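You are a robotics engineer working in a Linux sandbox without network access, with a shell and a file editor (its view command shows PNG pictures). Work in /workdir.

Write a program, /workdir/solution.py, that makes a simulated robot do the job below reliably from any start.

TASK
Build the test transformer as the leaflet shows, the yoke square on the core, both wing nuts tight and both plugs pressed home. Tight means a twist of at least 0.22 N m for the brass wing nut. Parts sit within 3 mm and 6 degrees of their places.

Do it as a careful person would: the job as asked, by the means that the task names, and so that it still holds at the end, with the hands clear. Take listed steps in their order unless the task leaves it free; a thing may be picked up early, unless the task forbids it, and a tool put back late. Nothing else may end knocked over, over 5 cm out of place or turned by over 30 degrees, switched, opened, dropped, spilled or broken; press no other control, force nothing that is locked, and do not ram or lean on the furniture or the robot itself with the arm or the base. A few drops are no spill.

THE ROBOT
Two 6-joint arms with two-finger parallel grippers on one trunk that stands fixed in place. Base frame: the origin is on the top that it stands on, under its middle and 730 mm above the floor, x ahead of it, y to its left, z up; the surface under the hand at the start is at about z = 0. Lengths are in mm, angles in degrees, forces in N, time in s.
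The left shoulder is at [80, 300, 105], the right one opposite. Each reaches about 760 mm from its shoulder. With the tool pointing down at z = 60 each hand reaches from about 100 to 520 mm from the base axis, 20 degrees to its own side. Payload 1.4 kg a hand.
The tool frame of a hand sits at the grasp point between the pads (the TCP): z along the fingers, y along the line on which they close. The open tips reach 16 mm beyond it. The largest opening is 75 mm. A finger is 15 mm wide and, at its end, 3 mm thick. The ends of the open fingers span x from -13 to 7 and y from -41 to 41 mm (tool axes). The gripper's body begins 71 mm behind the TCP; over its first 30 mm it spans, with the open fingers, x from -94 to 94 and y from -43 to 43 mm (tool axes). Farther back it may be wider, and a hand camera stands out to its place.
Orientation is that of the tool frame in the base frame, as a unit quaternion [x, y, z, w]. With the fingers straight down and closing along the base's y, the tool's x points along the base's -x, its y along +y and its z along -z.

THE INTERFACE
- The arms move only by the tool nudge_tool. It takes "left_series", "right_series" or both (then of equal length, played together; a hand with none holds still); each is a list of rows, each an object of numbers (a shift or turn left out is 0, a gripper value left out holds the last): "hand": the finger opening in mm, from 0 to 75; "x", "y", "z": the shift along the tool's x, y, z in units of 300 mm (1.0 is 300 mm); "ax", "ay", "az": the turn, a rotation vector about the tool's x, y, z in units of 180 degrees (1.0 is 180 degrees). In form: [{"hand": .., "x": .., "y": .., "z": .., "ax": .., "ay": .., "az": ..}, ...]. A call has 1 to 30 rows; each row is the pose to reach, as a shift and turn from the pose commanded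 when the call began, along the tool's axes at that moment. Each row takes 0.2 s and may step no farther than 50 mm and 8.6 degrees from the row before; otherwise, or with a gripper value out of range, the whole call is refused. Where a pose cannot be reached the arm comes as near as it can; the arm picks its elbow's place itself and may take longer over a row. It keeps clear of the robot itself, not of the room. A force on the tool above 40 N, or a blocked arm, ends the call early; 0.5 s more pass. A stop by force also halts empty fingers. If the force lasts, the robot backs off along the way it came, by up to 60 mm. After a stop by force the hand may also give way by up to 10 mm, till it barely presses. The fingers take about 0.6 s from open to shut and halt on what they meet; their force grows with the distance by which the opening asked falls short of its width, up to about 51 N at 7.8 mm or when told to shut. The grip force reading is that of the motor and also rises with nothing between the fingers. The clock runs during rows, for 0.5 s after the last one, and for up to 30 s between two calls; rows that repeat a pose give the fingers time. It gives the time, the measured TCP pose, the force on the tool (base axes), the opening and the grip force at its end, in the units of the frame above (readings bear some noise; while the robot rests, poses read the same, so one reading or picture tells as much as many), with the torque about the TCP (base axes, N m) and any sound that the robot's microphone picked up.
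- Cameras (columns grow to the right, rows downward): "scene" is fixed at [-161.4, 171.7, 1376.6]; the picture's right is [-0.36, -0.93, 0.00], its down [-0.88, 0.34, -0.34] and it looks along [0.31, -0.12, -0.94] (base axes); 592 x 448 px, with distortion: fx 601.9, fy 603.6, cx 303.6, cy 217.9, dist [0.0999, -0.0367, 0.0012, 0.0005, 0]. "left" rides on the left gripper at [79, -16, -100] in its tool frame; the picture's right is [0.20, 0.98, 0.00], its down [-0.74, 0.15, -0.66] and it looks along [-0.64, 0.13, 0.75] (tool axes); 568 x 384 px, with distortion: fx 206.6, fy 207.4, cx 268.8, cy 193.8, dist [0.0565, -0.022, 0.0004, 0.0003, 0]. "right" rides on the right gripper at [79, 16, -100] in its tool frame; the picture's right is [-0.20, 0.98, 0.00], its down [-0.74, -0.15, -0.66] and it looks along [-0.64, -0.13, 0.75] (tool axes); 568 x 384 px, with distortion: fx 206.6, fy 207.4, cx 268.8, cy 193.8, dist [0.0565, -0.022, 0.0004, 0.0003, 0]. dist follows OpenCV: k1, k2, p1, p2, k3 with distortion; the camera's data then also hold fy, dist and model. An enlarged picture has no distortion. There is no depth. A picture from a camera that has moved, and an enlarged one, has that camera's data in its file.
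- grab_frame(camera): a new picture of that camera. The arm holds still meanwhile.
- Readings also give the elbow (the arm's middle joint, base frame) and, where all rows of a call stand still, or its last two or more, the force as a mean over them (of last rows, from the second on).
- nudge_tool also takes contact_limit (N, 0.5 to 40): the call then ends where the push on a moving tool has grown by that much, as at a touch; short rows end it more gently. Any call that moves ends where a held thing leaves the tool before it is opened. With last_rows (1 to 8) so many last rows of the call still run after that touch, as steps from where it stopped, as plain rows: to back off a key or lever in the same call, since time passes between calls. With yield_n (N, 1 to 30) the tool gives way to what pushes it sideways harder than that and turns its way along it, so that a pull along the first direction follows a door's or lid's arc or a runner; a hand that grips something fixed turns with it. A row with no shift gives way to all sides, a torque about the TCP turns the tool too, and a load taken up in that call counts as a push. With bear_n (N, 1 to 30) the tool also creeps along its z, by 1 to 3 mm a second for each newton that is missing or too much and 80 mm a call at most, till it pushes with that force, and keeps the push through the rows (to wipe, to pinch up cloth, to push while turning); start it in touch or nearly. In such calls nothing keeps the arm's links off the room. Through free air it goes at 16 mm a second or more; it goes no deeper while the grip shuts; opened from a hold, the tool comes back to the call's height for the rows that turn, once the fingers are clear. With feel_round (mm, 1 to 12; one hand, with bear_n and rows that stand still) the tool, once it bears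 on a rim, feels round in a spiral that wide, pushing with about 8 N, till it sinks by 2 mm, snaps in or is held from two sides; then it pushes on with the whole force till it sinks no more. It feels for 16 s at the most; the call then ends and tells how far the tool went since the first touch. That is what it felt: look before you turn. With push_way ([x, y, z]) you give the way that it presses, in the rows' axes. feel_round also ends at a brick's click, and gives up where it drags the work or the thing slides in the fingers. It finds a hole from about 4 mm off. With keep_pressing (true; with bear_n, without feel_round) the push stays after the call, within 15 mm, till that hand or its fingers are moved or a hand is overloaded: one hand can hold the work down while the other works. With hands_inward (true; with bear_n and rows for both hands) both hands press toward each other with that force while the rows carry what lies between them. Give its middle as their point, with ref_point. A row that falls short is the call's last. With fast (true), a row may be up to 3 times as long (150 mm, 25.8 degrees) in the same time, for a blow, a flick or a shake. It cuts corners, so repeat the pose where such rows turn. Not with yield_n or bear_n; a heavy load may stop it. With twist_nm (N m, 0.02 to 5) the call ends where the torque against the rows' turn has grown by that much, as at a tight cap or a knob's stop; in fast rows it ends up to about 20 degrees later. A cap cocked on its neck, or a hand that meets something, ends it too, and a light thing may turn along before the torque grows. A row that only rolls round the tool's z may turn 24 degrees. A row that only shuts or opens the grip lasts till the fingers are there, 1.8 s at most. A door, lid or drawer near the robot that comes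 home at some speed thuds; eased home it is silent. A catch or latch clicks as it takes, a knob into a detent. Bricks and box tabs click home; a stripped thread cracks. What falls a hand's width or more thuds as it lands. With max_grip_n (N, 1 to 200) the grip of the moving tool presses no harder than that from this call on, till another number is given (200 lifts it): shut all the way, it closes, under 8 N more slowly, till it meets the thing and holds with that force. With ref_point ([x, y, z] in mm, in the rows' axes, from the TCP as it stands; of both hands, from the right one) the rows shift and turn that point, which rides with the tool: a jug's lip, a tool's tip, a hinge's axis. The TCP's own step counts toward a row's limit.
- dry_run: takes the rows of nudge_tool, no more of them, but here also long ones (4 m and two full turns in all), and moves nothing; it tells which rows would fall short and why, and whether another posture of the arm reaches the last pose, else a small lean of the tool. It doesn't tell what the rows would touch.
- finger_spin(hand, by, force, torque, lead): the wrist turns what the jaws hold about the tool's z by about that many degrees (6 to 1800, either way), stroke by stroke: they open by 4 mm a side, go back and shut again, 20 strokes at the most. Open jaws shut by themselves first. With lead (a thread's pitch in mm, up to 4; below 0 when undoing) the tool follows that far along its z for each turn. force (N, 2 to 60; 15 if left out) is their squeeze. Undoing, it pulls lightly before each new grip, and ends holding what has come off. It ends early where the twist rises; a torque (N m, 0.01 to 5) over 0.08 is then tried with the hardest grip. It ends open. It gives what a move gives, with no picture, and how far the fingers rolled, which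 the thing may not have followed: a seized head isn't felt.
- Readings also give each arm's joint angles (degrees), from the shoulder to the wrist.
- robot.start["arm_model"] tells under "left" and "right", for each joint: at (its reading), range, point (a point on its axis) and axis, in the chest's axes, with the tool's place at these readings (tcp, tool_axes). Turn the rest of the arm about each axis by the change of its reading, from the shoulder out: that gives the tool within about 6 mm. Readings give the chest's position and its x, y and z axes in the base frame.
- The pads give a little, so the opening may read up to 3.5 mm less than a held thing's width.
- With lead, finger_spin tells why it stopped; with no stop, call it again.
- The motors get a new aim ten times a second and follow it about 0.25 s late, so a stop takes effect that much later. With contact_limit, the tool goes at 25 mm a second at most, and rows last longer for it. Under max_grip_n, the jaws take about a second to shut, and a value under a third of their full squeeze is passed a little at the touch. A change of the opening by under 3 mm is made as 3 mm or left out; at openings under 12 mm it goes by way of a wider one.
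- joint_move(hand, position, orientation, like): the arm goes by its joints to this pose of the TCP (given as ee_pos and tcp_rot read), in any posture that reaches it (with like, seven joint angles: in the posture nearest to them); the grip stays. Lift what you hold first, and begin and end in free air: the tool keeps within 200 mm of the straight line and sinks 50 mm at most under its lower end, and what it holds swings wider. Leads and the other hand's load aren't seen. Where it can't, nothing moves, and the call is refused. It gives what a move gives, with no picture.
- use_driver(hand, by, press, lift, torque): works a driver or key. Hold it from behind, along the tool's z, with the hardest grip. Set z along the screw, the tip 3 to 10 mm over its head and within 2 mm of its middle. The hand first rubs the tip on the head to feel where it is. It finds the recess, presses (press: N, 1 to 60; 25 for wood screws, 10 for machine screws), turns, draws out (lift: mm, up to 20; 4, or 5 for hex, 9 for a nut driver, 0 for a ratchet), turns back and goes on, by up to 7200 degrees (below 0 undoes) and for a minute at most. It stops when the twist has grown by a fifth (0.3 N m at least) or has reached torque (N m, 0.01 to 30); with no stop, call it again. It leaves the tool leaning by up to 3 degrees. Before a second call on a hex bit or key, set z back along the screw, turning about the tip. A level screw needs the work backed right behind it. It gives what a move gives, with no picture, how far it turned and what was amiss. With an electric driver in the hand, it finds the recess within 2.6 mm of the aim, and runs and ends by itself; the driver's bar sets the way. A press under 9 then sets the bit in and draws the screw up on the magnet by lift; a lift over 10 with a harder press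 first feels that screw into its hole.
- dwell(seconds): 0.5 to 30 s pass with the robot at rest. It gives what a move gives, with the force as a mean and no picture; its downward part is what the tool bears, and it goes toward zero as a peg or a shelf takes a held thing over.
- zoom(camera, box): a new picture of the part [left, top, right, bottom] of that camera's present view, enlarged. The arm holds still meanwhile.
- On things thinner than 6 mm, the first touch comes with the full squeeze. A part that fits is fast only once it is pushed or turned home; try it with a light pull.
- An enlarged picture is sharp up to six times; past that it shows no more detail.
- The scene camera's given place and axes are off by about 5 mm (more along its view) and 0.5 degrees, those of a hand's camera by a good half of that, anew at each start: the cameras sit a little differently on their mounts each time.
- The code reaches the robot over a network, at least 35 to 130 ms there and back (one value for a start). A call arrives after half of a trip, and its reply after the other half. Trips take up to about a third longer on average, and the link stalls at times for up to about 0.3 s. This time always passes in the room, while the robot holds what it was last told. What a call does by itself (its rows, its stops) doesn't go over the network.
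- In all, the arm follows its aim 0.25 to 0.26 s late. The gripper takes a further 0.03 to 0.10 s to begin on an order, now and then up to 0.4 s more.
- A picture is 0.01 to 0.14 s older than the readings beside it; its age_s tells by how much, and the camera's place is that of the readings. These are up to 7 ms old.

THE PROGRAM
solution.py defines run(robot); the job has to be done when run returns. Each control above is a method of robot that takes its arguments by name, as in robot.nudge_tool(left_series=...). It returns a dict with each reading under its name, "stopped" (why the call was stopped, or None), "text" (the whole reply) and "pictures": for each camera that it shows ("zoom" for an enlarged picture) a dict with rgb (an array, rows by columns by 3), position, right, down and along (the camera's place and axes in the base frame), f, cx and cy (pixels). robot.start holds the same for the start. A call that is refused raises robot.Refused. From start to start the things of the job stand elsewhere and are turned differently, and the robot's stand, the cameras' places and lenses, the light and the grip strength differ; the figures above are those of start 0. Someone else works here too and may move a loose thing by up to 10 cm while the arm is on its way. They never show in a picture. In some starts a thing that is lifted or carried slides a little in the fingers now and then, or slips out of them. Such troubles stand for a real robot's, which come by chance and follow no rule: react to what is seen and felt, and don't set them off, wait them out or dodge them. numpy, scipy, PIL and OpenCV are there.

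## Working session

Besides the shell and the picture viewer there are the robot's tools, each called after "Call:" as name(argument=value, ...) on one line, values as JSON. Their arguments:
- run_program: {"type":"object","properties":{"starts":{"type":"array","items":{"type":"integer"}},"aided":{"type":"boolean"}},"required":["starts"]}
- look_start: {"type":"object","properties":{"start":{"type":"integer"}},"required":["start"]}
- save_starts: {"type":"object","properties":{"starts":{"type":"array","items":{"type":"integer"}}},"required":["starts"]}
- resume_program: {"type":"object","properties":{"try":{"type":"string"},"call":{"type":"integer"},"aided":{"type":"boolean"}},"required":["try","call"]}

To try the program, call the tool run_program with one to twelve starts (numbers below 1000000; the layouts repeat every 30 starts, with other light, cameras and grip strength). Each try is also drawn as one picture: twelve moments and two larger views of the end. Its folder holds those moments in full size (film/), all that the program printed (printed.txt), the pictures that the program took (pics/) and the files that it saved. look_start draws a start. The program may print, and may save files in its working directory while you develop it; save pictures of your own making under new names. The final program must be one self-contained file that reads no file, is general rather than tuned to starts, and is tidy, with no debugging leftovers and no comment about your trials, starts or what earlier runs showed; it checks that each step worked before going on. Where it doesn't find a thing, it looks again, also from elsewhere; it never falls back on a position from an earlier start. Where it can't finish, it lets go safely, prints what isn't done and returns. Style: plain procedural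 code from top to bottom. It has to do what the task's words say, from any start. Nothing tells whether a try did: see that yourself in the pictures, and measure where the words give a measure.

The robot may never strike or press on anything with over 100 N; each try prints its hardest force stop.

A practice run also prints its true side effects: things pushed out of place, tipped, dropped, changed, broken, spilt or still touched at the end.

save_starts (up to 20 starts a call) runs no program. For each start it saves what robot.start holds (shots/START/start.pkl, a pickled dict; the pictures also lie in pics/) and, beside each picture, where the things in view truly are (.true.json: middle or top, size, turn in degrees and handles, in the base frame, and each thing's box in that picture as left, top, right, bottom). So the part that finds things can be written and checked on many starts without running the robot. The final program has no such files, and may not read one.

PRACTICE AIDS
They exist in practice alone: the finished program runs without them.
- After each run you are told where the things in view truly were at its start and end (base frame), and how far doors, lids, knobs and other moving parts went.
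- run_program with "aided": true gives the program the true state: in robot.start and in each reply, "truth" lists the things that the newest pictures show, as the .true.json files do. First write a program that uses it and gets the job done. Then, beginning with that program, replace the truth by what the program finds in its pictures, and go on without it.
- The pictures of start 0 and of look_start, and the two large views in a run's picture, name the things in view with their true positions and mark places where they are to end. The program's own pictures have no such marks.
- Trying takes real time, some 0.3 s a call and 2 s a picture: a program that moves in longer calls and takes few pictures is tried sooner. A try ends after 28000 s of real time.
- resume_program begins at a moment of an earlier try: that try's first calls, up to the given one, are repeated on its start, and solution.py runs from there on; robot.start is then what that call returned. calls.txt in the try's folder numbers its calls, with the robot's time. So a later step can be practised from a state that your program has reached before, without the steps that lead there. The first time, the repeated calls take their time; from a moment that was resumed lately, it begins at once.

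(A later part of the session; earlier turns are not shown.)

```bash
cd /workdir && cat src/70_grips.py src/90_build.py
```

```text
# ---------------------------------------------------------------- choosing a grip

ALONG_X, ALONG_Y, ALONG_Z = turn("z", 90), EYE, turn("x", 90)
HUB = 11  # the height of a nut's hub
COIL_SITES = ([(shift(x, 0, z) @ ALONG_Y, 56, (x != 0) * 8 + (z < 9) * 8) for x in (0, -16, 16) for z in (48.75, 1.25)]
              + [(shift(x, y, 25) @ ALONG_Z, 50, 8) for x, y in ((0, 20), (0, -20), (18, 0), (0, 0))])
# Where the pads may meet a part: (a frame whose y is the line on which they close, the width there, a cost).
SITES = {"spacer": [(shift(0, 0, 6) @ way, 48, 0) for way in (ALONG_X, ALONG_Y)],
         "red coil": COIL_SITES, "blue coil": COIL_SITES,
         "plate": [(shift(0, y, 4.5) @ ALONG_X, 48, abs(y) / 4) for y in (0, -20, 20)],
         "yoke": [(shift(0, 0, 17) @ ALONG_X, 26, 0)],
         "bar": [(shift(0, 0, 6) @ ALONG_X, 22, 0)],
         "nut": [(shift(0, 0, 14), 34, 0)],
         "lying nut": [(shift(x, 0, 5.5) @ ALONG_Z, HUB, 0) for x in (-4.6, 4.6)],
         "bridging plug": [(shift(0, 0, 15), 32, 0), (shift(0, 0, 17) @ ALONG_X, 13, 3)],
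         "lamp plug": [(shift(0, 0, 10), 32, 0), (shift(0, 0, 11) @ ALONG_X, 13, 3)]}
# The points of a pad (x, z) that may come to lie on a site; the farther from its edges, the better.
PAD = [(-2, 0), (-1, 4), (0, 7)] + [(x, z) for z in (9, 10, 11, 12, 13) for x in (-3, 0, 3)]
ROOMY, NARROW = 13, 6  # by how much the fingers open beyond a part's width


@lru_cache(maxsize=None)
def grips(kind):
    """All grips on a kind of part: the tool's poses in its frame, the widths and the costs."""
    rows = [(site @ turn("y", angle) @ turn("z", flip) @ shift(-x, 0, -z), width, cost + (z / 6.5) ** 2 + abs(x) / 6)
            for site, width, cost in SITES[kind] for angle in range(0, 360, 5) for flip in (0, 180)
            for x, z in ([(0.5, 13.3)] if kind == "lying nut" else PAD)]
    tools, widths, costs = (np.array(column) for column in zip(*rows))
    return tools, widths, costs + 15 * tools[:, 1, 2] ** 2 * (kind == "lying nut")  # aslant, a finger wedges between the wings


def lying_nut(name, pose):
    return S["parts"][name]["kind"] == "nut" and pose[2, 2] < 0.7


def strain(side, tools, rises):
    """What it costs an arm to have the tool at these poses and above them; infinite where it can't."""
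    spare = np.min([leeway(side, joints_for(side, shift(0, 0, rise) @ tools)) for rise in rises], axis=0)
    tilt = np.degrees(np.arccos(np.clip(-tools[..., 2, 2], -1, 1)))
    return np.where((spare > 2.5) & (tilt < 80), 0.5 * np.maximum(9 - spare, 0) + (tilt / 35) ** 2, np.inf)


def crowding(side, tools, openings, things, rises):
    """What it costs to have the arm this near to things, here and on its way up; infinite where it touches."""
    links = np.min([link_gaps(side, np.nan_to_num(joints_for(side, shift(0, 0, rise) @ tools)), things)
                    for rise in {rises[0], rises[-1]}], axis=0)
    costs = np.where(links > 8, np.maximum(18 - links, 0) / 2, np.inf)
    for opening in np.unique(openings):
        own, balls = openings == opening, hand_balls(side, min(opening, 75))
        least = np.min([gaps(balls, shift(0, 0, rise) @ tools[own], things[1:], 6) for rise in rises], axis=0)
        free = (least > 0.2) & (gaps(balls, tools[own], things[:1], 1) > -0.3)
        costs[own] += np.where(free, 5 * (1 - least / 6) ** 2, np.inf)
    return costs


def above_mat(tools, widths):
    tips = np.array([(x, s, z) for x, z in ((6, 16), (-5, 16), (-75, -45), (97, -107)) for s in (-1, 1)], float)
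    heights = tools[..., 2, [0, 2]] @ tips[:, [0, 2]].T + tools[..., 2, 3:]
    return heights.min(-1) - np.abs(tools[..., 2, 1]) * (widths / 2 + 5) > MAT - 0.3


def cheapest(costs, more):
    """The index with the least cost once a further cost is added, which is only worked out where it matters."""
    order = np.argsort(costs)[:np.isfinite(costs).sum()]
    best, least = None, np.inf
    for first in range(0, min(len(order), 6000), 150):
        some = order[first:first + 150]
        if costs[some[0]] >= least:
            break
        totals = costs[some] + more(some)
        if totals.min() < least:
            best, least = some[totals.argmin()], totals.min()
    return best, least


def choose_grip(side, name, start, goals, entry, goal_costs=0.0):
    """The best grip for taking a part from a pose to one of the goals: (cost, side, tool in the part, width, goal)."""
    goals = shift(0, 0, 20) @ start[None] if goals is None else goals
    part = S["parts"][name]
    tools, widths, costs = grips("lying nut" if lying_nut(name, start) else part["kind"])
    itself = (part["shape"], inv(start))
    for bad_side, bad, penalty in part["bad grips"]:
        costs = costs + penalty * (bad_side == side) * ((tools[:, :3, :3] * bad[:3, :3]).sum((1, 2)) > 2.85)
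    costs = costs + np.where(above_mat(start @ tools, widths) | (not over_mat(start)), strain(side, start @ tools, (0, 60)), np.inf)
    tools, widths, costs = (column[np.isfinite(costs)] for column in (tools, widths, costs))
    ends = goals[:, None] @ tools
    costs = np.where(above_mat(ends, widths), costs + strain(side, ends, (0, entry + 25)), np.inf)
    overlook = ends[..., 2, :3] @ (S[side]["mount"][:3, 3] - (0, 0, 10))
    costs += np.where(overlook > 12, np.maximum(75 - overlook, 0) / 6 + 8 * (overlook < 45), np.inf)
    if part["kind"] in SMALL and entry < 10:  # from straight above, a part hides the stud or the sockets
        costs += 0.8 * np.maximum(overlook - 116, 0)
    costs += np.reshape(goal_costs, (-1, 1))
    things = things_around(name)

    def more(some):
        goal, grip = np.unravel_index(some, costs.shape)
        taking = crowding(side, start @ tools[grip], widths[grip] + NARROW, things, (0, 12, 30, 60))
        taking += np.minimum(crowding(side, start @ tools[grip], widths[grip] + 30, things, (60, 80, 105)), 20)
        taking += crowding(side, start @ tools[grip], widths[grip] + 14, things[:1] + [itself], (0, 12))
        leaving = crowding(side, ends[goal, grip], widths[grip] + NARROW, things, np.arange(0, entry + 20, 14))
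        if lying_nut(name, start):
            leaving += crowding(side, ends[goal, grip] @ shift(0, 0, -16), widths[grip] + ROOMY, things, (0, 25))
        return taking + np.maximum(leaving, crowding(side, ends[goal, grip], widths[grip], things, (0,)))

    best, cost = cheapest(costs.ravel(), more)
    if best is None:
        return np.inf, side, None, None, None
    goal, grip = np.unravel_index(best, costs.shape)
    far_side = (start[1, 3] + goals[goal][1, 3] - 2 * stand_pose()[1, 3]) * (-1 if side == "left" else 1)
    return cost + 4 * (far_side > 0), side, tools[grip], widths[grip], goals[goal]


def free_spots(name, near):
    """Places on the mat with room to put a part down and take it anew: in turn handy for one arm and for both."""
    part, things = S["parts"][name], things_around(name)[1:]
    places = np.array([board_pose() @ shift(x, y, 25) for x in range(-115, 111, 25) for y in range(-385, 386, 35)])
    room = gaps(np.zeros((1, 4)), places, things, 170) - min(np.ptp(part["shape"]["corners"], axis=0).max() / 2, 45)
    spans = np.array([norm(places[:, :2, 3] - SHOULDER[side][:2, 3]) for side in SIDES])
    costs = np.maximum(70 - room, 0) + 0.08 * norm(places[:, :2, 3] - near[:2])
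    spots, usable = [], room > 15
    for strain_ in (0.2 * np.abs(spans.min(0) - 290), 0.4 * spans.max(0)) * 2:
        if usable.any():
            spots.append(places[np.where(usable, costs + strain_, np.inf).argmin(), :2, 3])
            usable &= norm(places[:, :2, 3] - spots[-1]) > 55
    return spots


def stops_at(name, spot):
    """The poses in which a part may be left at this place, clear of other things."""
    part = S["parts"][name]
    ways = [rest for rest, _ in rests(part["kind"]) if rest[2, 3] < MAT + 0.1 or part["kind"] not in ("plate", "bar")]
    stops = np.array([shift(*spot) @ turn("z", angle) @ shift(*-apply(rest, part["shape"]["corners"].mean(0))[:2]) @ rest
                      for rest in (ways[:1] if "plug" in name else ways) for angle in range(0, 360, 30)])
    return stops[gaps(held_balls(part["shape"], EYE), stops, things_around(name)[1:]) > 8]


def stages_at(name, spot, goals, entry):
    """The poses in which a part may be left here on its way to the goals, and what going on from them costs.

    A lying nut is left on the rim of its hub, from where it tips upright.
    """
    part = S["parts"][name]
    if lying_nut(name, part["pose"]):
        stops = [shift(*spot, 2) @ turn("z", angle) @ resting(part["shape"], turn("y", lean))
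                 for angle in ROUND for lean in (30, -30)]
        return np.array(stops), np.zeros(len(stops))
    stops = stops_at(name, spot)
    onward = np.array([min(choose_grip(side, name, stop, goals, entry)[0] for side in SIDES) for stop in stops])
    good = stops[np.isfinite(onward)]
    nearness = [min((apart(stop, other)[1] for other in good), default=np.inf) for stop in stops]
    return stops, np.minimum(onward, 60 + np.array(nearness) / 3)


def plan(name, goals, entry):
    """The next move that brings a part toward one of its goals, or None, and whether it ends there.

    Where no grip suits both ends, the part is first put down elsewhere, turned or stood up.
    """
    start = S["parts"][name]["pose"]
    direct = min((choose_grip(side, name, start, goals, entry) for side in SIDES), key=lambda move: move[0])
    best, least = (direct[1:], True), direct[0]
    takers = [side for side in SIDES if least > 22 and np.isfinite(choose_grip(side, name, start, None, 0)[0])]
    for rank, spot in enumerate(free_spots(name, start[:3, 3]) if takers else []):
        if least < 25 + 10 * rank:
            break
        stops, onward = stages_at(name, spot, goals, entry)
        for side in takers if np.isfinite(onward).any() else []:
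            move = choose_grip(side, name, start, stops, 35, onward)
            if move[0] < least:
                best, least = (move[1:], False), move[0]
    return best if np.isfinite(least) else (None, False)


def plan_push(side, name):
    """A push with shut fingers that gives a cramped part more room: the tool's pose at its start, and its shift."""
    part = S["parts"][name]
    things, points = things_around(name), held_balls(part["shape"], EYE)
    middle = apply(part["pose"], part["shape"]["corners"].mean(0))
    outline = apply(part["pose"], points[:, :3]) - middle
    height = max(middle[2] + outline[:, 2].min(), MAT) + 5
    funnel = np.array([(0, 0, z, radius) for z, radius in ((30, 0), (60, 25), (100, 60))], float)
    slants = [(tilt, 0) for tilt in (-15, 0, 12, 24, 36)] + [(10, lean) for lean in (-35, -20, 20, 35)]
    turns = np.array([pointing(heading, *slant) for heading in range(0, 360, 15) for slant in slants])
    pushes = []
    for angle in range(0, 360, 15):
        way = turn("z", angle)[:3, 0]
        behind = -(outline @ way)[np.abs(outline @ turn("z", angle)[:3, 1]) < 12].min()
        for length in (25, 45, 70):
            passed = gaps(points, np.array([shift(*way * d) @ part["pose"] for d in np.linspace(0, length, 8)]), things[1:])
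            end = middle + way * length
            room = min(passed[-1], 20) + 0.4 * gaps(funnel, shift(*end[:2])[None], things[1:], 40)[0] - 0.05 * length
            inside = np.minimum(end[:2] - board_area()[0], board_area()[1] - (60, 0) - end[:2]).min()
            if passed.min() > min(passed[0], 3) - 1.5:
                pushes.append((room + 0.4 * min(inside - 45, 0), way, behind, length))
    for _, way, behind, length in sorted(pushes, key=lambda push: -push[0])[:25]:
        tools = np.vstack([shift(*(middle - way * (behind + d))[:2], height) @ turns @ shift(0, 0, -14) for d in (8, 15)])
        costs = strain(side, tools, (0, 50))
        tools, costs, shut = tools[np.isfinite(costs)], costs[np.isfinite(costs)], np.zeros(np.isfinite(costs).sum(), int)
        costs += crowding(side, tools, shut, things + [(part["shape"], inv(part["pose"]))], (0, 15, 30, 50))
        for along in np.linspace(0, length + 7, 4)[1:]:
            tools, shut, costs = (column[np.isfinite(costs)] for column in (tools, shut, costs))
            later = shift(*way * along) @ tools
            costs += strain(side, later, (0,)) + crowding(side, later, shut, things, (0,))
        if np.isfinite(costs).any():
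            return tools[costs.argmin()], way * (length + 7)
    return None, None


# ---------------------------------------------------------------- the job

# The leaflet's steps: the part, its base, where the hand leaves it there, and the height above that at which it enters.
STEPS = [("left spacer", "stand", shift(0, 42, 54), 66), ("right spacer", "stand", shift(0, -42, 54), 66),
         ("red coil", "stand", shift(0, 42, 62), 58), ("blue coil", "stand", shift(0, -42, 62), 58),
         ("plate", "stand", shift(0, 0, 112), 8), ("yoke", "stand", shift(0, 0, 120), 0), ("bar", "stand", shift(0, 0, 146), 22),
         ("left nut", "stand", shift(0, 90, 160.5), 7.5), ("right nut", "stand", shift(0, -90, 160.5), 7.5),
         ("bridging plug", "red coil", shift(0, 0, 7) @ HOME, 8), ("lamp plug", "blue coil", shift(0, 0, 7) @ HOME, 8)]


def swap_twins(name, only_if_nearer):
    """Lets the left and the right one of a pair of loose parts change names. Tells whether they did."""
    if not name.startswith("left"):
        return False
    one, other = S["parts"][name], S["parts"][name.replace("left", "right")]
    if other["pose"] is None or (only_if_nearer and one["pose"] is not None and one["pose"][1, 3] > other["pose"][1, 3]):
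        return False
    S["parts"][name], S["parts"][name.replace("left", "right")] = other, one
    return True


def secure(eye, name, base, seat):
    """Finishes a part that was left on its seat and checks it. Tells whether it is as the leaflet wants it."""
    part = S["parts"][name]
    if part["kind"] == "nut":
        done = screw_down(name)
        seat = inv(stand_pose()) @ part["pose"] if done else None
    elif "plug" in name:
        done, seat = press_home(eye, name, base), HOME
    else:
        seen = inspect(eye, name, base)
        done = seen is not None and sits(name, seen, seat)
    part["seat"] = S["parts"][base]["seat"] @ seat if done else None
    if done:
        part["pose"] = stand_pose() @ part["seat"]
    return done


def fit_part(name, base, seat, entry):
    """Does one step of the leaflet, and makes up for what goes wrong in it. Tells whether it is done."""
    swap_twins(name, True)
    side, swapped, misses = "right", False, 0
    for _ in range(24):
        part = S["parts"][name]
        if any(S[side]["holds"] for side in SIDES) or (part["pose"] is None and not find(name)):
            return False
        snap("plan " + name)
        step = 30 if part["kind"] == "nut" else PERIODS.get(part["kind"], 180)
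        goals = np.array([S["parts"][base]["pose"] @ seat @ turn("z", angle) for angle in range(0, 360, step)])
        off = (part["pose"] - goals[0])[:3, 3]
        if part["kind"] in SMALL and norm(off[:2]) < 2.5 and off[2] < entry - 2 or sits(name, part["pose"], goals[0]):
            if secure(side, name, base, seat):
                return True
            if part["pose"] is None or part["kind"] in SMALL and norm((part["pose"] - goals[0])[:2, 3]) < 2.5:
                continue
        if part["kind"] in SMALL and misses > 3 and push(name):
            misses = 0
            continue
        move, final = plan(name, goals, entry)
        if move is None:
            if not swapped and swap_twins(name, False):
                swapped = True
            elif not make_room(name):
                return False
            continue
        side, grip, width, goal = move
        note("PLAN " + name, side, final, "tilt %.0f > %.0f" % (np.degrees(np.arccos(-(part["pose"] @ grip)[2, 2])), np.degrees(np.arccos(-(goal @ grip)[2, 2]))), "width", width, "to", goal[:3, 3])
        turned_seat = inv(S["parts"][base]["pose"]) @ goal
        misses = 0 if pick(side, name, grip, width) else misses + 1
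        if misses:
            note("WENT WRONG pick " + name)
            free_hand(side)
        elif not (set_on(side, base, turned_seat, entry) if final else put_down(side, goal)):
            note("WENT WRONG place " + name)
            blame(side, name, grip, 20 if holding(side) else 5)
            free_hand(side)
            if final:
                follow_stand(side)
        elif final and secure(other_side(side) if name in ("yoke", "bar") else side, name, base, seat):
            return True
    return False


def build():
    """Builds the transformer step by step, as far as that works."""
    if not (spot_stand() and all(calibrate_arm(side) and park(side) for side in SIDES)):
        return
    S["headroom"] = 95
    look_round()
    for name, *place in STEPS:
        if not fit_part(name, *place):
            return
        note("DONE " + name)
        S["done"].append(name)
        if name == "bar":
            del S["parts"]["bar"]
            S["parts"]["stand"].update(kind="stand with bar", shape=SHAPES["stand with bar"])


def run(robot):
    begin(robot)
    try:
        build()
    except robot.Refused as refusal:
        print("The robot refused a call:", refusal)
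    for side in SIDES:
        with suppress(robot.Refused):
            free_hand(side)
            park(side)
    undone = [name for name, *_ in STEPS if name not in S["done"]]
    print("Not done: " + ", ".join(undone) if undone else "The transformer is built.")
```

```bash
cd /workdir && cat src/75_handle.py
```

```text
# ---------------------------------------------------------------- taking and leaving parts

def tips_height(tool):
    return apply(tool, [(6, 0, 16), (-5, 0, 16)])[:, 2].min()


def room_to_open(side, name, tool, width):
    """How wide the fingers may open round a part without touching its neighbours."""
    things = things_around(name)[1:]
    for opening in range(min(width + ROOMY, 75), width + NARROW, -2):
        balls = hand_balls(side, opening)
        if min(gap(balls, shift(0, 0, rise) @ tool, things) for rise in (0, 12, 30)) > (opening - width) / 2 - 2:
            return opening
    return width + NARROW


def above(side, tool, height):
    """The pose that much over this one, or as far over it as the arm reaches."""
    heights = [h for h in np.arange(height, 0, -4.0) if leeway(side, joints_for(side, shift(0, 0, h) @ tool)) > 0.5]
    return shift(0, 0, max(heights, default=0)) @ tool


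def rise(side, height):
    return glide(side, above(side, tool_at(side), height), 14)


def holding(side):
    """Whether the fingers are as far apart as the held part is wide."""
    arm = S[side]
    return bool(arm["holds"]) and -5 < arm["width"] - arm["held width"] < 3


def held_pose(side):
    return tool_at(side) @ S[side]["grip"]


def lift_off(side):
    """Raises the held part from the mat, or off the legs of the core."""
    pose = held_pose(side)
    return rise(side, max(45, 130 - pose[2, 3]) if over_stand(pose) else 45)


def let_go(side, pose, height):
    """Takes the load off the arm, leaves the part at this pose, and raises the hand.

    A nut that was held by its hub may stay wedged on a finger. It then counts as held again.
    """
    arm = S[side]
    name, arm["holds"] = arm["holds"], None
    by_hub, tipping = arm["held width"] == HUB, abs(tool_at(side)[2, 1]) > 0.7
    play(side, [arm["joints"]])
    open_to(side, HUB + ROOMY if by_hub and tipping else room_to_open(side, name, tool_at(side), arm["held width"]), 2)
    S["parts"][name].update(pose=pose, last=pose)
    if tipping:
        glide(side, tool_at(side) @ shift(0, 0, -16), 5)
    if not rise(side, height) and by_hub and not open_to(side, 0) and arm["width"] > HUB - 5:
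        note("WEDGED", arm["width"])
        arm["holds"], S["parts"][name]["pose"] = name, None


def blame(side, name, grip, penalty):
    """Makes a grip that has failed dearer from now on."""
    S["parts"][name]["bad grips"].append((side, grip, penalty))
    return False


def pick(side, name, grip, width):
    """Takes a part up with this grip, after a look from above and one from near. Tells whether it is held."""
    arm, part = S[side], S["parts"][name]
    planned, opening = part["pose"], room_to_open(side, name, part["pose"] @ grip, width)
    top = apply(planned, part["shape"]["corners"])[:, 2].max() - tips_height(planned @ grip)
    part["last"] = planned
    park(other_side(side))
    if not travel(side, joints_for(side, shift(0, 0, min(60, top + 45)) @ planned @ grip), opening):
        return blame(side, name, grip, 20)
    for unsure, height in ((5.0, top + 5), (2.0, 0)):
        if not see_part(side, name, unsure) and height:
            part["pose"] = None
            part["refuted"].append(planned[:3, 3])
            return False
        part["pose"] = nearest_alike(part["kind"], part["pose"], planned)
        if max(apart(planned @ grip, part["pose"] @ grip)) > 14:
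            print("   elsewhere", apart(planned @ grip, part["pose"] @ grip))
            return False
        if glide(side, shift(0, 0, height) @ part["pose"] @ grip, 10 if height else 6):
            rise(side, 40)
            return blame(side, name, grip, 20)
    print("   at part", to_six(inv(part["pose"] @ grip) @ tool_at(side)), (tool_at(side) - part["pose"] @ grip)[2, 3].round(1))
    arm.update({"holds": name, "held width": width, "taken at": grip, "source": part["pose"]})
    note_grip(side, inv(tool_at(side)) @ part["pose"], 0.0)
    open_to(side, 0, 4)
    print("   closed", name, arm["width"], "of", width)
    if not holding(side):
        let_go(side, part["pose"], 50)
        if arm["holds"] or not see_part(side, name, 8.0):
            part["pose"] = None
        return blame(side, name, grip, 5)
    part["pose"] = None
    lift_off(side)
    return holding(side) and (see_held(side) or width == HUB) or blame(side, name, grip, 5)


def nearest_alike(kind, pose, other):
    """Of the poses in which a part looks the same as in this one, that which is nearest to the other."""
    alike = [pose @ turn("z", angle) for angle in range(0, 360, PERIODS.get(kind, 180))]
    return min(alike, key=lambda pose: apart(pose, other)[1])


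def carry_to(side, pose):
    """Carries the held part to this pose in free air."""
    return travel(side, joints_for(side, pose @ inv(S[side]["grip"]))) and holding(side)


def bear_down(side, pose, forces):
    """Lowers the held part to this pose, pressing with one force after the other. Gives how far it stays above."""
    arm = S[side]
    tool, point = pose @ inv(arm["grip"]), arm["grip"][:3, 3]
    path = line(side, tool_at(side), tool, 9)
    for force in forces:
        force += WEIGHTS.get(arm["holds"], 0)
        if play(side, path + [path[-1]], loads=[downward(0)] * len(path) + [downward(force)], point=point):
            break
        print("   borne", force, miss_of(held_pose(side), pose))
        if (held_pose(side) - pose)[2, 3] < 0.8:
            break
        path = path[-1:]
    return (held_pose(side) - pose)[2, 3]


def placing_costs(side, poses, entry):
    """What it costs to bring the held part to these poses as it now sits in the hand; infinite where it can't."""
    arm = S[side]
    tools, things = poses @ inv(arm["grip"]), things_around(arm["holds"])
    least = np.min([gaps(hand_balls(side, arm["held width"]), shift(0, 0, rise) @ tools, things, 6)
                    for rise in np.arange(0, entry + 1, 14)], axis=0)
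    spare = np.min([leeway(side, joints_for(side, shift(0, 0, rise) @ tools)) for rise in (0, entry + 12)], axis=0)
    return np.where((least > -1.5) & (spare > 0.5), 6 - least + np.maximum(6 - spare, 0), np.inf)


def put_down(side, pose):
    """Sets the held part on the mat. Tells whether it did."""
    if not carry_to(side, above(side, pose @ inv(S[side]["grip"]), 55) @ S[side]["grip"]):
        return False
    see_held(side)
    if not np.isfinite(placing_costs(side, pose[None], 10)[0]):
        return False
    bear_down(side, shift(0, 0, -3) @ pose, [1.0])
    if holding(side):
        let_go(side, level(pose, MAT) if pose[2, 2] > 0.7 and "nut" in S[side]["holds"] else pose, 60)
    return not S[side]["holds"]


def free_hand(side):
    """Empties a hand after a step has gone wrong: puts down what it holds, or notes where that fell."""
    arm = S[side]
    name = arm["holds"]
    for _ in range(3):
        if holding(side):
            if over_stand(held_pose(side)) or held_pose(side)[2, 3] < 45:
                lift_off(side)
            park(other_side(side))
            see_held(side, 3.0)
            stops = [stop for spot in free_spots(name, arm["source"][:3, 3]) for stop in stops_at(name, spot)]
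            stops = np.array([arm["source"]] * (not over_stand(arm["source"])) + stops).reshape(-1, 4, 4)
            costs = placing_costs(side, stops, 25) + np.linspace(0, 6, len(stops))
            if np.isfinite(costs).any():
                put_down(side, stops[costs.argmin()])
    if arm["holds"] and not holding(side):
        fell, arm["holds"] = held_pose(side), None
        note("FELL " + name, fell[:3, 3])
        S["parts"][name].update(pose=None, last=fell)
        open_to(side, arm["held width"] + NARROW)
        rise(side, 40)


def see_fallen(side, name, pose):
    """Looks for a part on the stand, straight under the pose at which it left the hand."""
    shape, fits = S["parts"][name]["shape"], []
    if "nut" in name and see_nut(side, name, shift(0, 0, 162 - pose[2, 3]) @ pose, 8.0) is not None:
        return
    picture = frame_part(side, shape, shift(0, 0, -30) @ pose, 45)
    back, screens = inv(camera_of(picture)), screens_for(picture)
    depths, doubt = depth_map(picture, screens), planar_doubt(shape, pose, 4, 4, 5, 7, 7, 7)
    for height in np.arange(pose[2, 3], 25, -11.0):
        fits.append(match(shape, back @ shift(0, 0, height - pose[2, 3]) @ pose, picture, screens, doubt, 0.7, depths))
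    fit = max(fits, key=lambda fit: fit["worth"] * min(1, fit["seen"] + 0.4), default=None)
    note("fallen " + name, fit)
    if fit and fit["worth"] > 0.62:
        S["parts"][name]["pose"] = camera_of(picture) @ fit["pose"]


def find(name):
    """Looks for a part round where it last was, and then all over the board. Tells whether it was found."""
    part = S["parts"][name]
    if (last := part["last"]) is not None:
        side, (x, y, _) = near_side(last), apply(inv(board_pose()), last[:3, 3])
        for eye in (side, other_side(side)) if over_stand(last) else ():
            if part["pose"] is None and park(other_side(eye)) and watch(eye, name, last):
                see_fallen(eye, name, last)
        for place in ((x, y), (x - 60, y + 40), (x + 60, y - 40)):
            if part["pose"] is None and park(other_side(side)):
                pictures = survey(side, [np.clip(place, (-90, -400), (110, 400))])
                if not search(name, pictures, False) and over_stand(last):
                    search(name, pictures, False, floor=FOOT)
    for aside in (0, 45):
        if part["pose"] is None:
            look_round(False, aside)
    return part["pose"] is not None


def push(name):
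    """Looks at an awkward part and pushes it into the open. Tells whether that gave anything to go on with."""
    part = S["parts"][name]
    side, before = near_side(part["pose"]), part["pose"]
    park(other_side(side))
    if go_and_see(side, before[:3, 3], (170, 210, 250)) and not see_part(side, name, 5.0):
        part["pose"] = before
    if norm((part["pose"] - before)[:3, 3]) > 10:
        return True
    tool, way = plan_push(side, name)
    if tool is None or not travel(side, joints_for(side, shift(0, 0, 50) @ tool), 0):
        return False
    note("PUSH " + name, way)
    if not glide(side, tool):
        glide(side, shift(*way) @ tool, 6)
        glide(side, shift(*way - 4 * unit(way)) @ tool)
    part.update(pose=None, last=shift(*way) @ before)
    rise(side, 60)
    open_to(side, 60)
    return True


def make_room(name):
    """Helps a part that can't be gripped: pushes it, or else moves a loose neighbour. Tells whether it could."""
    if push(name):
        return True
    place = S["parts"][name]["pose"][:3, 3]
    near = sorted((norm(part["pose"][:3, 3] - place), other) for other, part in S["parts"].items()
                  if other != name and other in LOOSE and part["seat"] is None and part["pose"] is not None)
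    for other in [other for distance, other in near if distance < 130]:
        start = S["parts"][other]["pose"]
        for spot in free_spots(other, start[:3, 3]):
            cost, side, grip, width, stop = min((choose_grip(side, other, start, stops_at(other, spot), 35) for side in SIDES),
                                                key=lambda move: move[0])
            if np.isfinite(cost):
                if pick(side, other, grip, width):
                    put_down(side, stop)
                free_hand(side)
                return True
        if push(other):
            return True
    return False


# ---------------------------------------------------------------- guiding a part onto its seat

def see_pair(eye, name, pose, doubt, base):
    """Sees a part near this pose and the base that it goes on in one picture. Gives both poses, or None."""
    shape, below = S["parts"][name]["shape"], S["parts"][base]
    margin = 14 if S["parts"][name]["kind"] in SMALL else 30
    picture = frame_part(eye, shape, shift(0, 0, -margin / 2) @ pose, margin)
    camera, screens = camera_of(picture), screens_for(picture, [name, base])
    back = inv(camera)
    upper = match(shape, back @ pose, picture, screens + [(below["shape"], back @ below["pose"], -0.7)], doubt, 0.7)
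    note("pair " + name, upper)
    if upper["met"] < 0.55 or upper["worth"] < 0.35:
        return None
    doubt = 2 * sight_doubt(eye, picture["joints"], below["pose"]) + (base != "stand") * spread(0.6, 0.6, 0.4, 0.4, 0.4, 1.5)
    lower = match(below["shape"], back @ below["pose"], picture, screens + [(shape, upper["pose"], 0.7)], doubt, 0.55)
    note("pair " + base, lower)
    if lower["met"] < 0.5 or lower["count"] < 18:
        return None
    return camera @ upper["pose"], camera @ lower["pose"]


def compare(side, eye, base, seat):
    """The pose of the held part's seat as the holding arm reckons it, or None if that doesn't show."""
    arm = S[side]
    doubt = grip_doubt(side, 1.0) + (eye != side) * spread(2, 2, 2, 0.7, 0.7, 0.7)
    pair = see_pair(eye, arm["holds"], held_pose(side), doubt, base) if holding(side) else None
    if pair is None and holding(side) and see_held(side, 3.0):
        pair = see_pair(eye, arm["holds"], held_pose(side), doubt, base)
    if pair is None:
        return None
    note_grip(side, inv(tool_at(side)) @ pair[0])
    return held_pose(side) @ inv(pair[0]) @ pair[1] @ seat


def thread_on(side, eye, base, seat, entry):
    """Dabs with the held part till it has dipped below the entry, the height at which it could catch.

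    Each miss is seen and made up for in the next dab. Gives the seat's pose once the part is in line.
    """
    arm, offset, random = S[side], np.zeros(6), np.random.default_rng(int(S["time"]))
    corners = S["parts"][arm["holds"]]["shape"]["corners"] * (0.5, 0.8, 0)
    depth, plug = np.interp(entry, (0, 7, 20), (3, 8, 10)), "plug" in arm["holds"]
    for attempt in range(16):
        place = compare(side, eye, base, seat)
        if place is None:
            return None
        miss, height = miss_of(held_pose(side), place), (apply(held_pose(side), corners) - apply(place, corners))[:, 2].max()
        if attempt and abs(height - entry) < 3.5:  # it is known to rest at the entry, which tells how far off it is
            sight = (held_pose(side) - camera_at(eye))[:3, 3]
            place = shift(*sight / sight[2] * (height - entry)) @ place
            miss = miss_of(held_pose(side), place)
        print("   dab", attempt, "miss", miss, "height %.1f" % height, "entry", entry)
        if attempt and (height < entry - 3.5 and norm(miss[:2]) < 2.5 if entry else miss[2] < 1.5 and norm(miss[:2]) < 1.2):
            return place
        if plug and attempt > 3 and norm(miss[:2]) < 0.6:
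            return place
        if attempt:
            offset = np.clip(offset - 0.6 * miss * (1, 1, 0, 1, 1, 1), -3, 3)
        stray = np.r_[random.normal(0, min(0.08 * attempt, 0.9), 2), 0, 0, 0, 0]
        tool = moved(place, offset + stray) @ inv(arm["grip"])
        lifted = shift(0, 0, max(entry + 5 - miss[2], 0)) @ tool_at(side)
        over, down = shift(0, 0, entry + 4) @ tool, shift(0, 0, entry - depth) @ tool
        path = line(side, tool_at(side), lifted, 9)[-1:] + line(side, lifted, over, 6) + line(side, over, down, 4)
        if play(side, path + path[-1:] * plug, loads=[downward(0)] * len(path) + [downward(1.5)], point=arm["grip"][:3, 3]):
            return None
    return None


def watch(eye, name, pose):
    """Brings a hand's camera to where it sees a part on the stand from the front and from its own side."""
    near = S["parts"][name]["kind"] in SMALL
    way = unit(np.array([5, -4 if eye == "left" else 4, -5]))
    return go_and_see(eye, pose[:3, 3], (190, 230, 270) if near else (270, 300, 240), way)


def set_on(side, base, seat, entry):
    """Brings the held part onto its seat and leaves it there. Tells whether it did."""
    name, goal = S[side]["holds"], S["parts"][base]["pose"] @ seat
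    if not (carry_to(side, shift(0, 0, entry + 12) @ goal) and see_held(side)):
        return False
    snap("over " + name)
    eyes = [other_side(side), side] if name in ("yoke", "bar") else [side, other_side(side)]
    for eye in (eyes[0], eyes[0], eyes[1]):
        if not holding(side) or not np.isfinite(placing_costs(side, goal[None], entry)[0]):
            return False
        if eye != side and not watch(eye, name, shift(0, 0, entry / 2) @ goal):
            continue
        see_stand(eye, (0, 0.6 * (goal - stand_pose())[1, 3], 100), 125)
        place = thread_on(side, eye, base, seat, entry)
        if place is None:
            continue
        if push_in(side, eye, base, seat, place) if "plug" in name else bear_down(side, place, (1.5, 4, 8)) < 2:
            if holding(side):
                let_go(side, held_pose(side) if "plug" in name else goal, max(entry + 20, 40))
                return True
    return False


def seen_on(eye, name, base):
    """The pose of a part in the frame of its base, as a hand's camera sees both from where it is; or None."""
    part = S["parts"][name]
    doubt = 2 * sight_doubt(eye, S[eye]["joints"], part["pose"]) + spread(1, 1, 2.5, 1, 1, 1.5)
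    pair = see_pair(eye, name, part["pose"], doubt, base)
    return None if pair is None else inv(pair[1]) @ pair[0]


def inspect(eye, name, base):
    """Looks at a part on its base, if need be from elsewhere too. Gives its pose in the base's frame, or None."""
    part = S["parts"][name]
    seen = seen_on(eye, name, base)
    for side in (eye, other_side(eye)):
        if seen is None and park(other_side(side)) and watch(side, name, part["pose"]):
            seen = seen_on(side, name, base)
    part["pose"] = None if seen is None else S["parts"][base]["pose"] @ seen
    return seen


def sits(name, seen, seat):
    """Whether a part that was seen at this pose is on its seat."""
    miss = miss_of(nearest_alike(S["parts"][name]["kind"], seen, seat), seat)
    print("   sits?", name, miss)
    return norm(miss[:2]) < 2.2 and abs(miss[2]) < 2.0 and norm(miss[3:]) < 4.0
```

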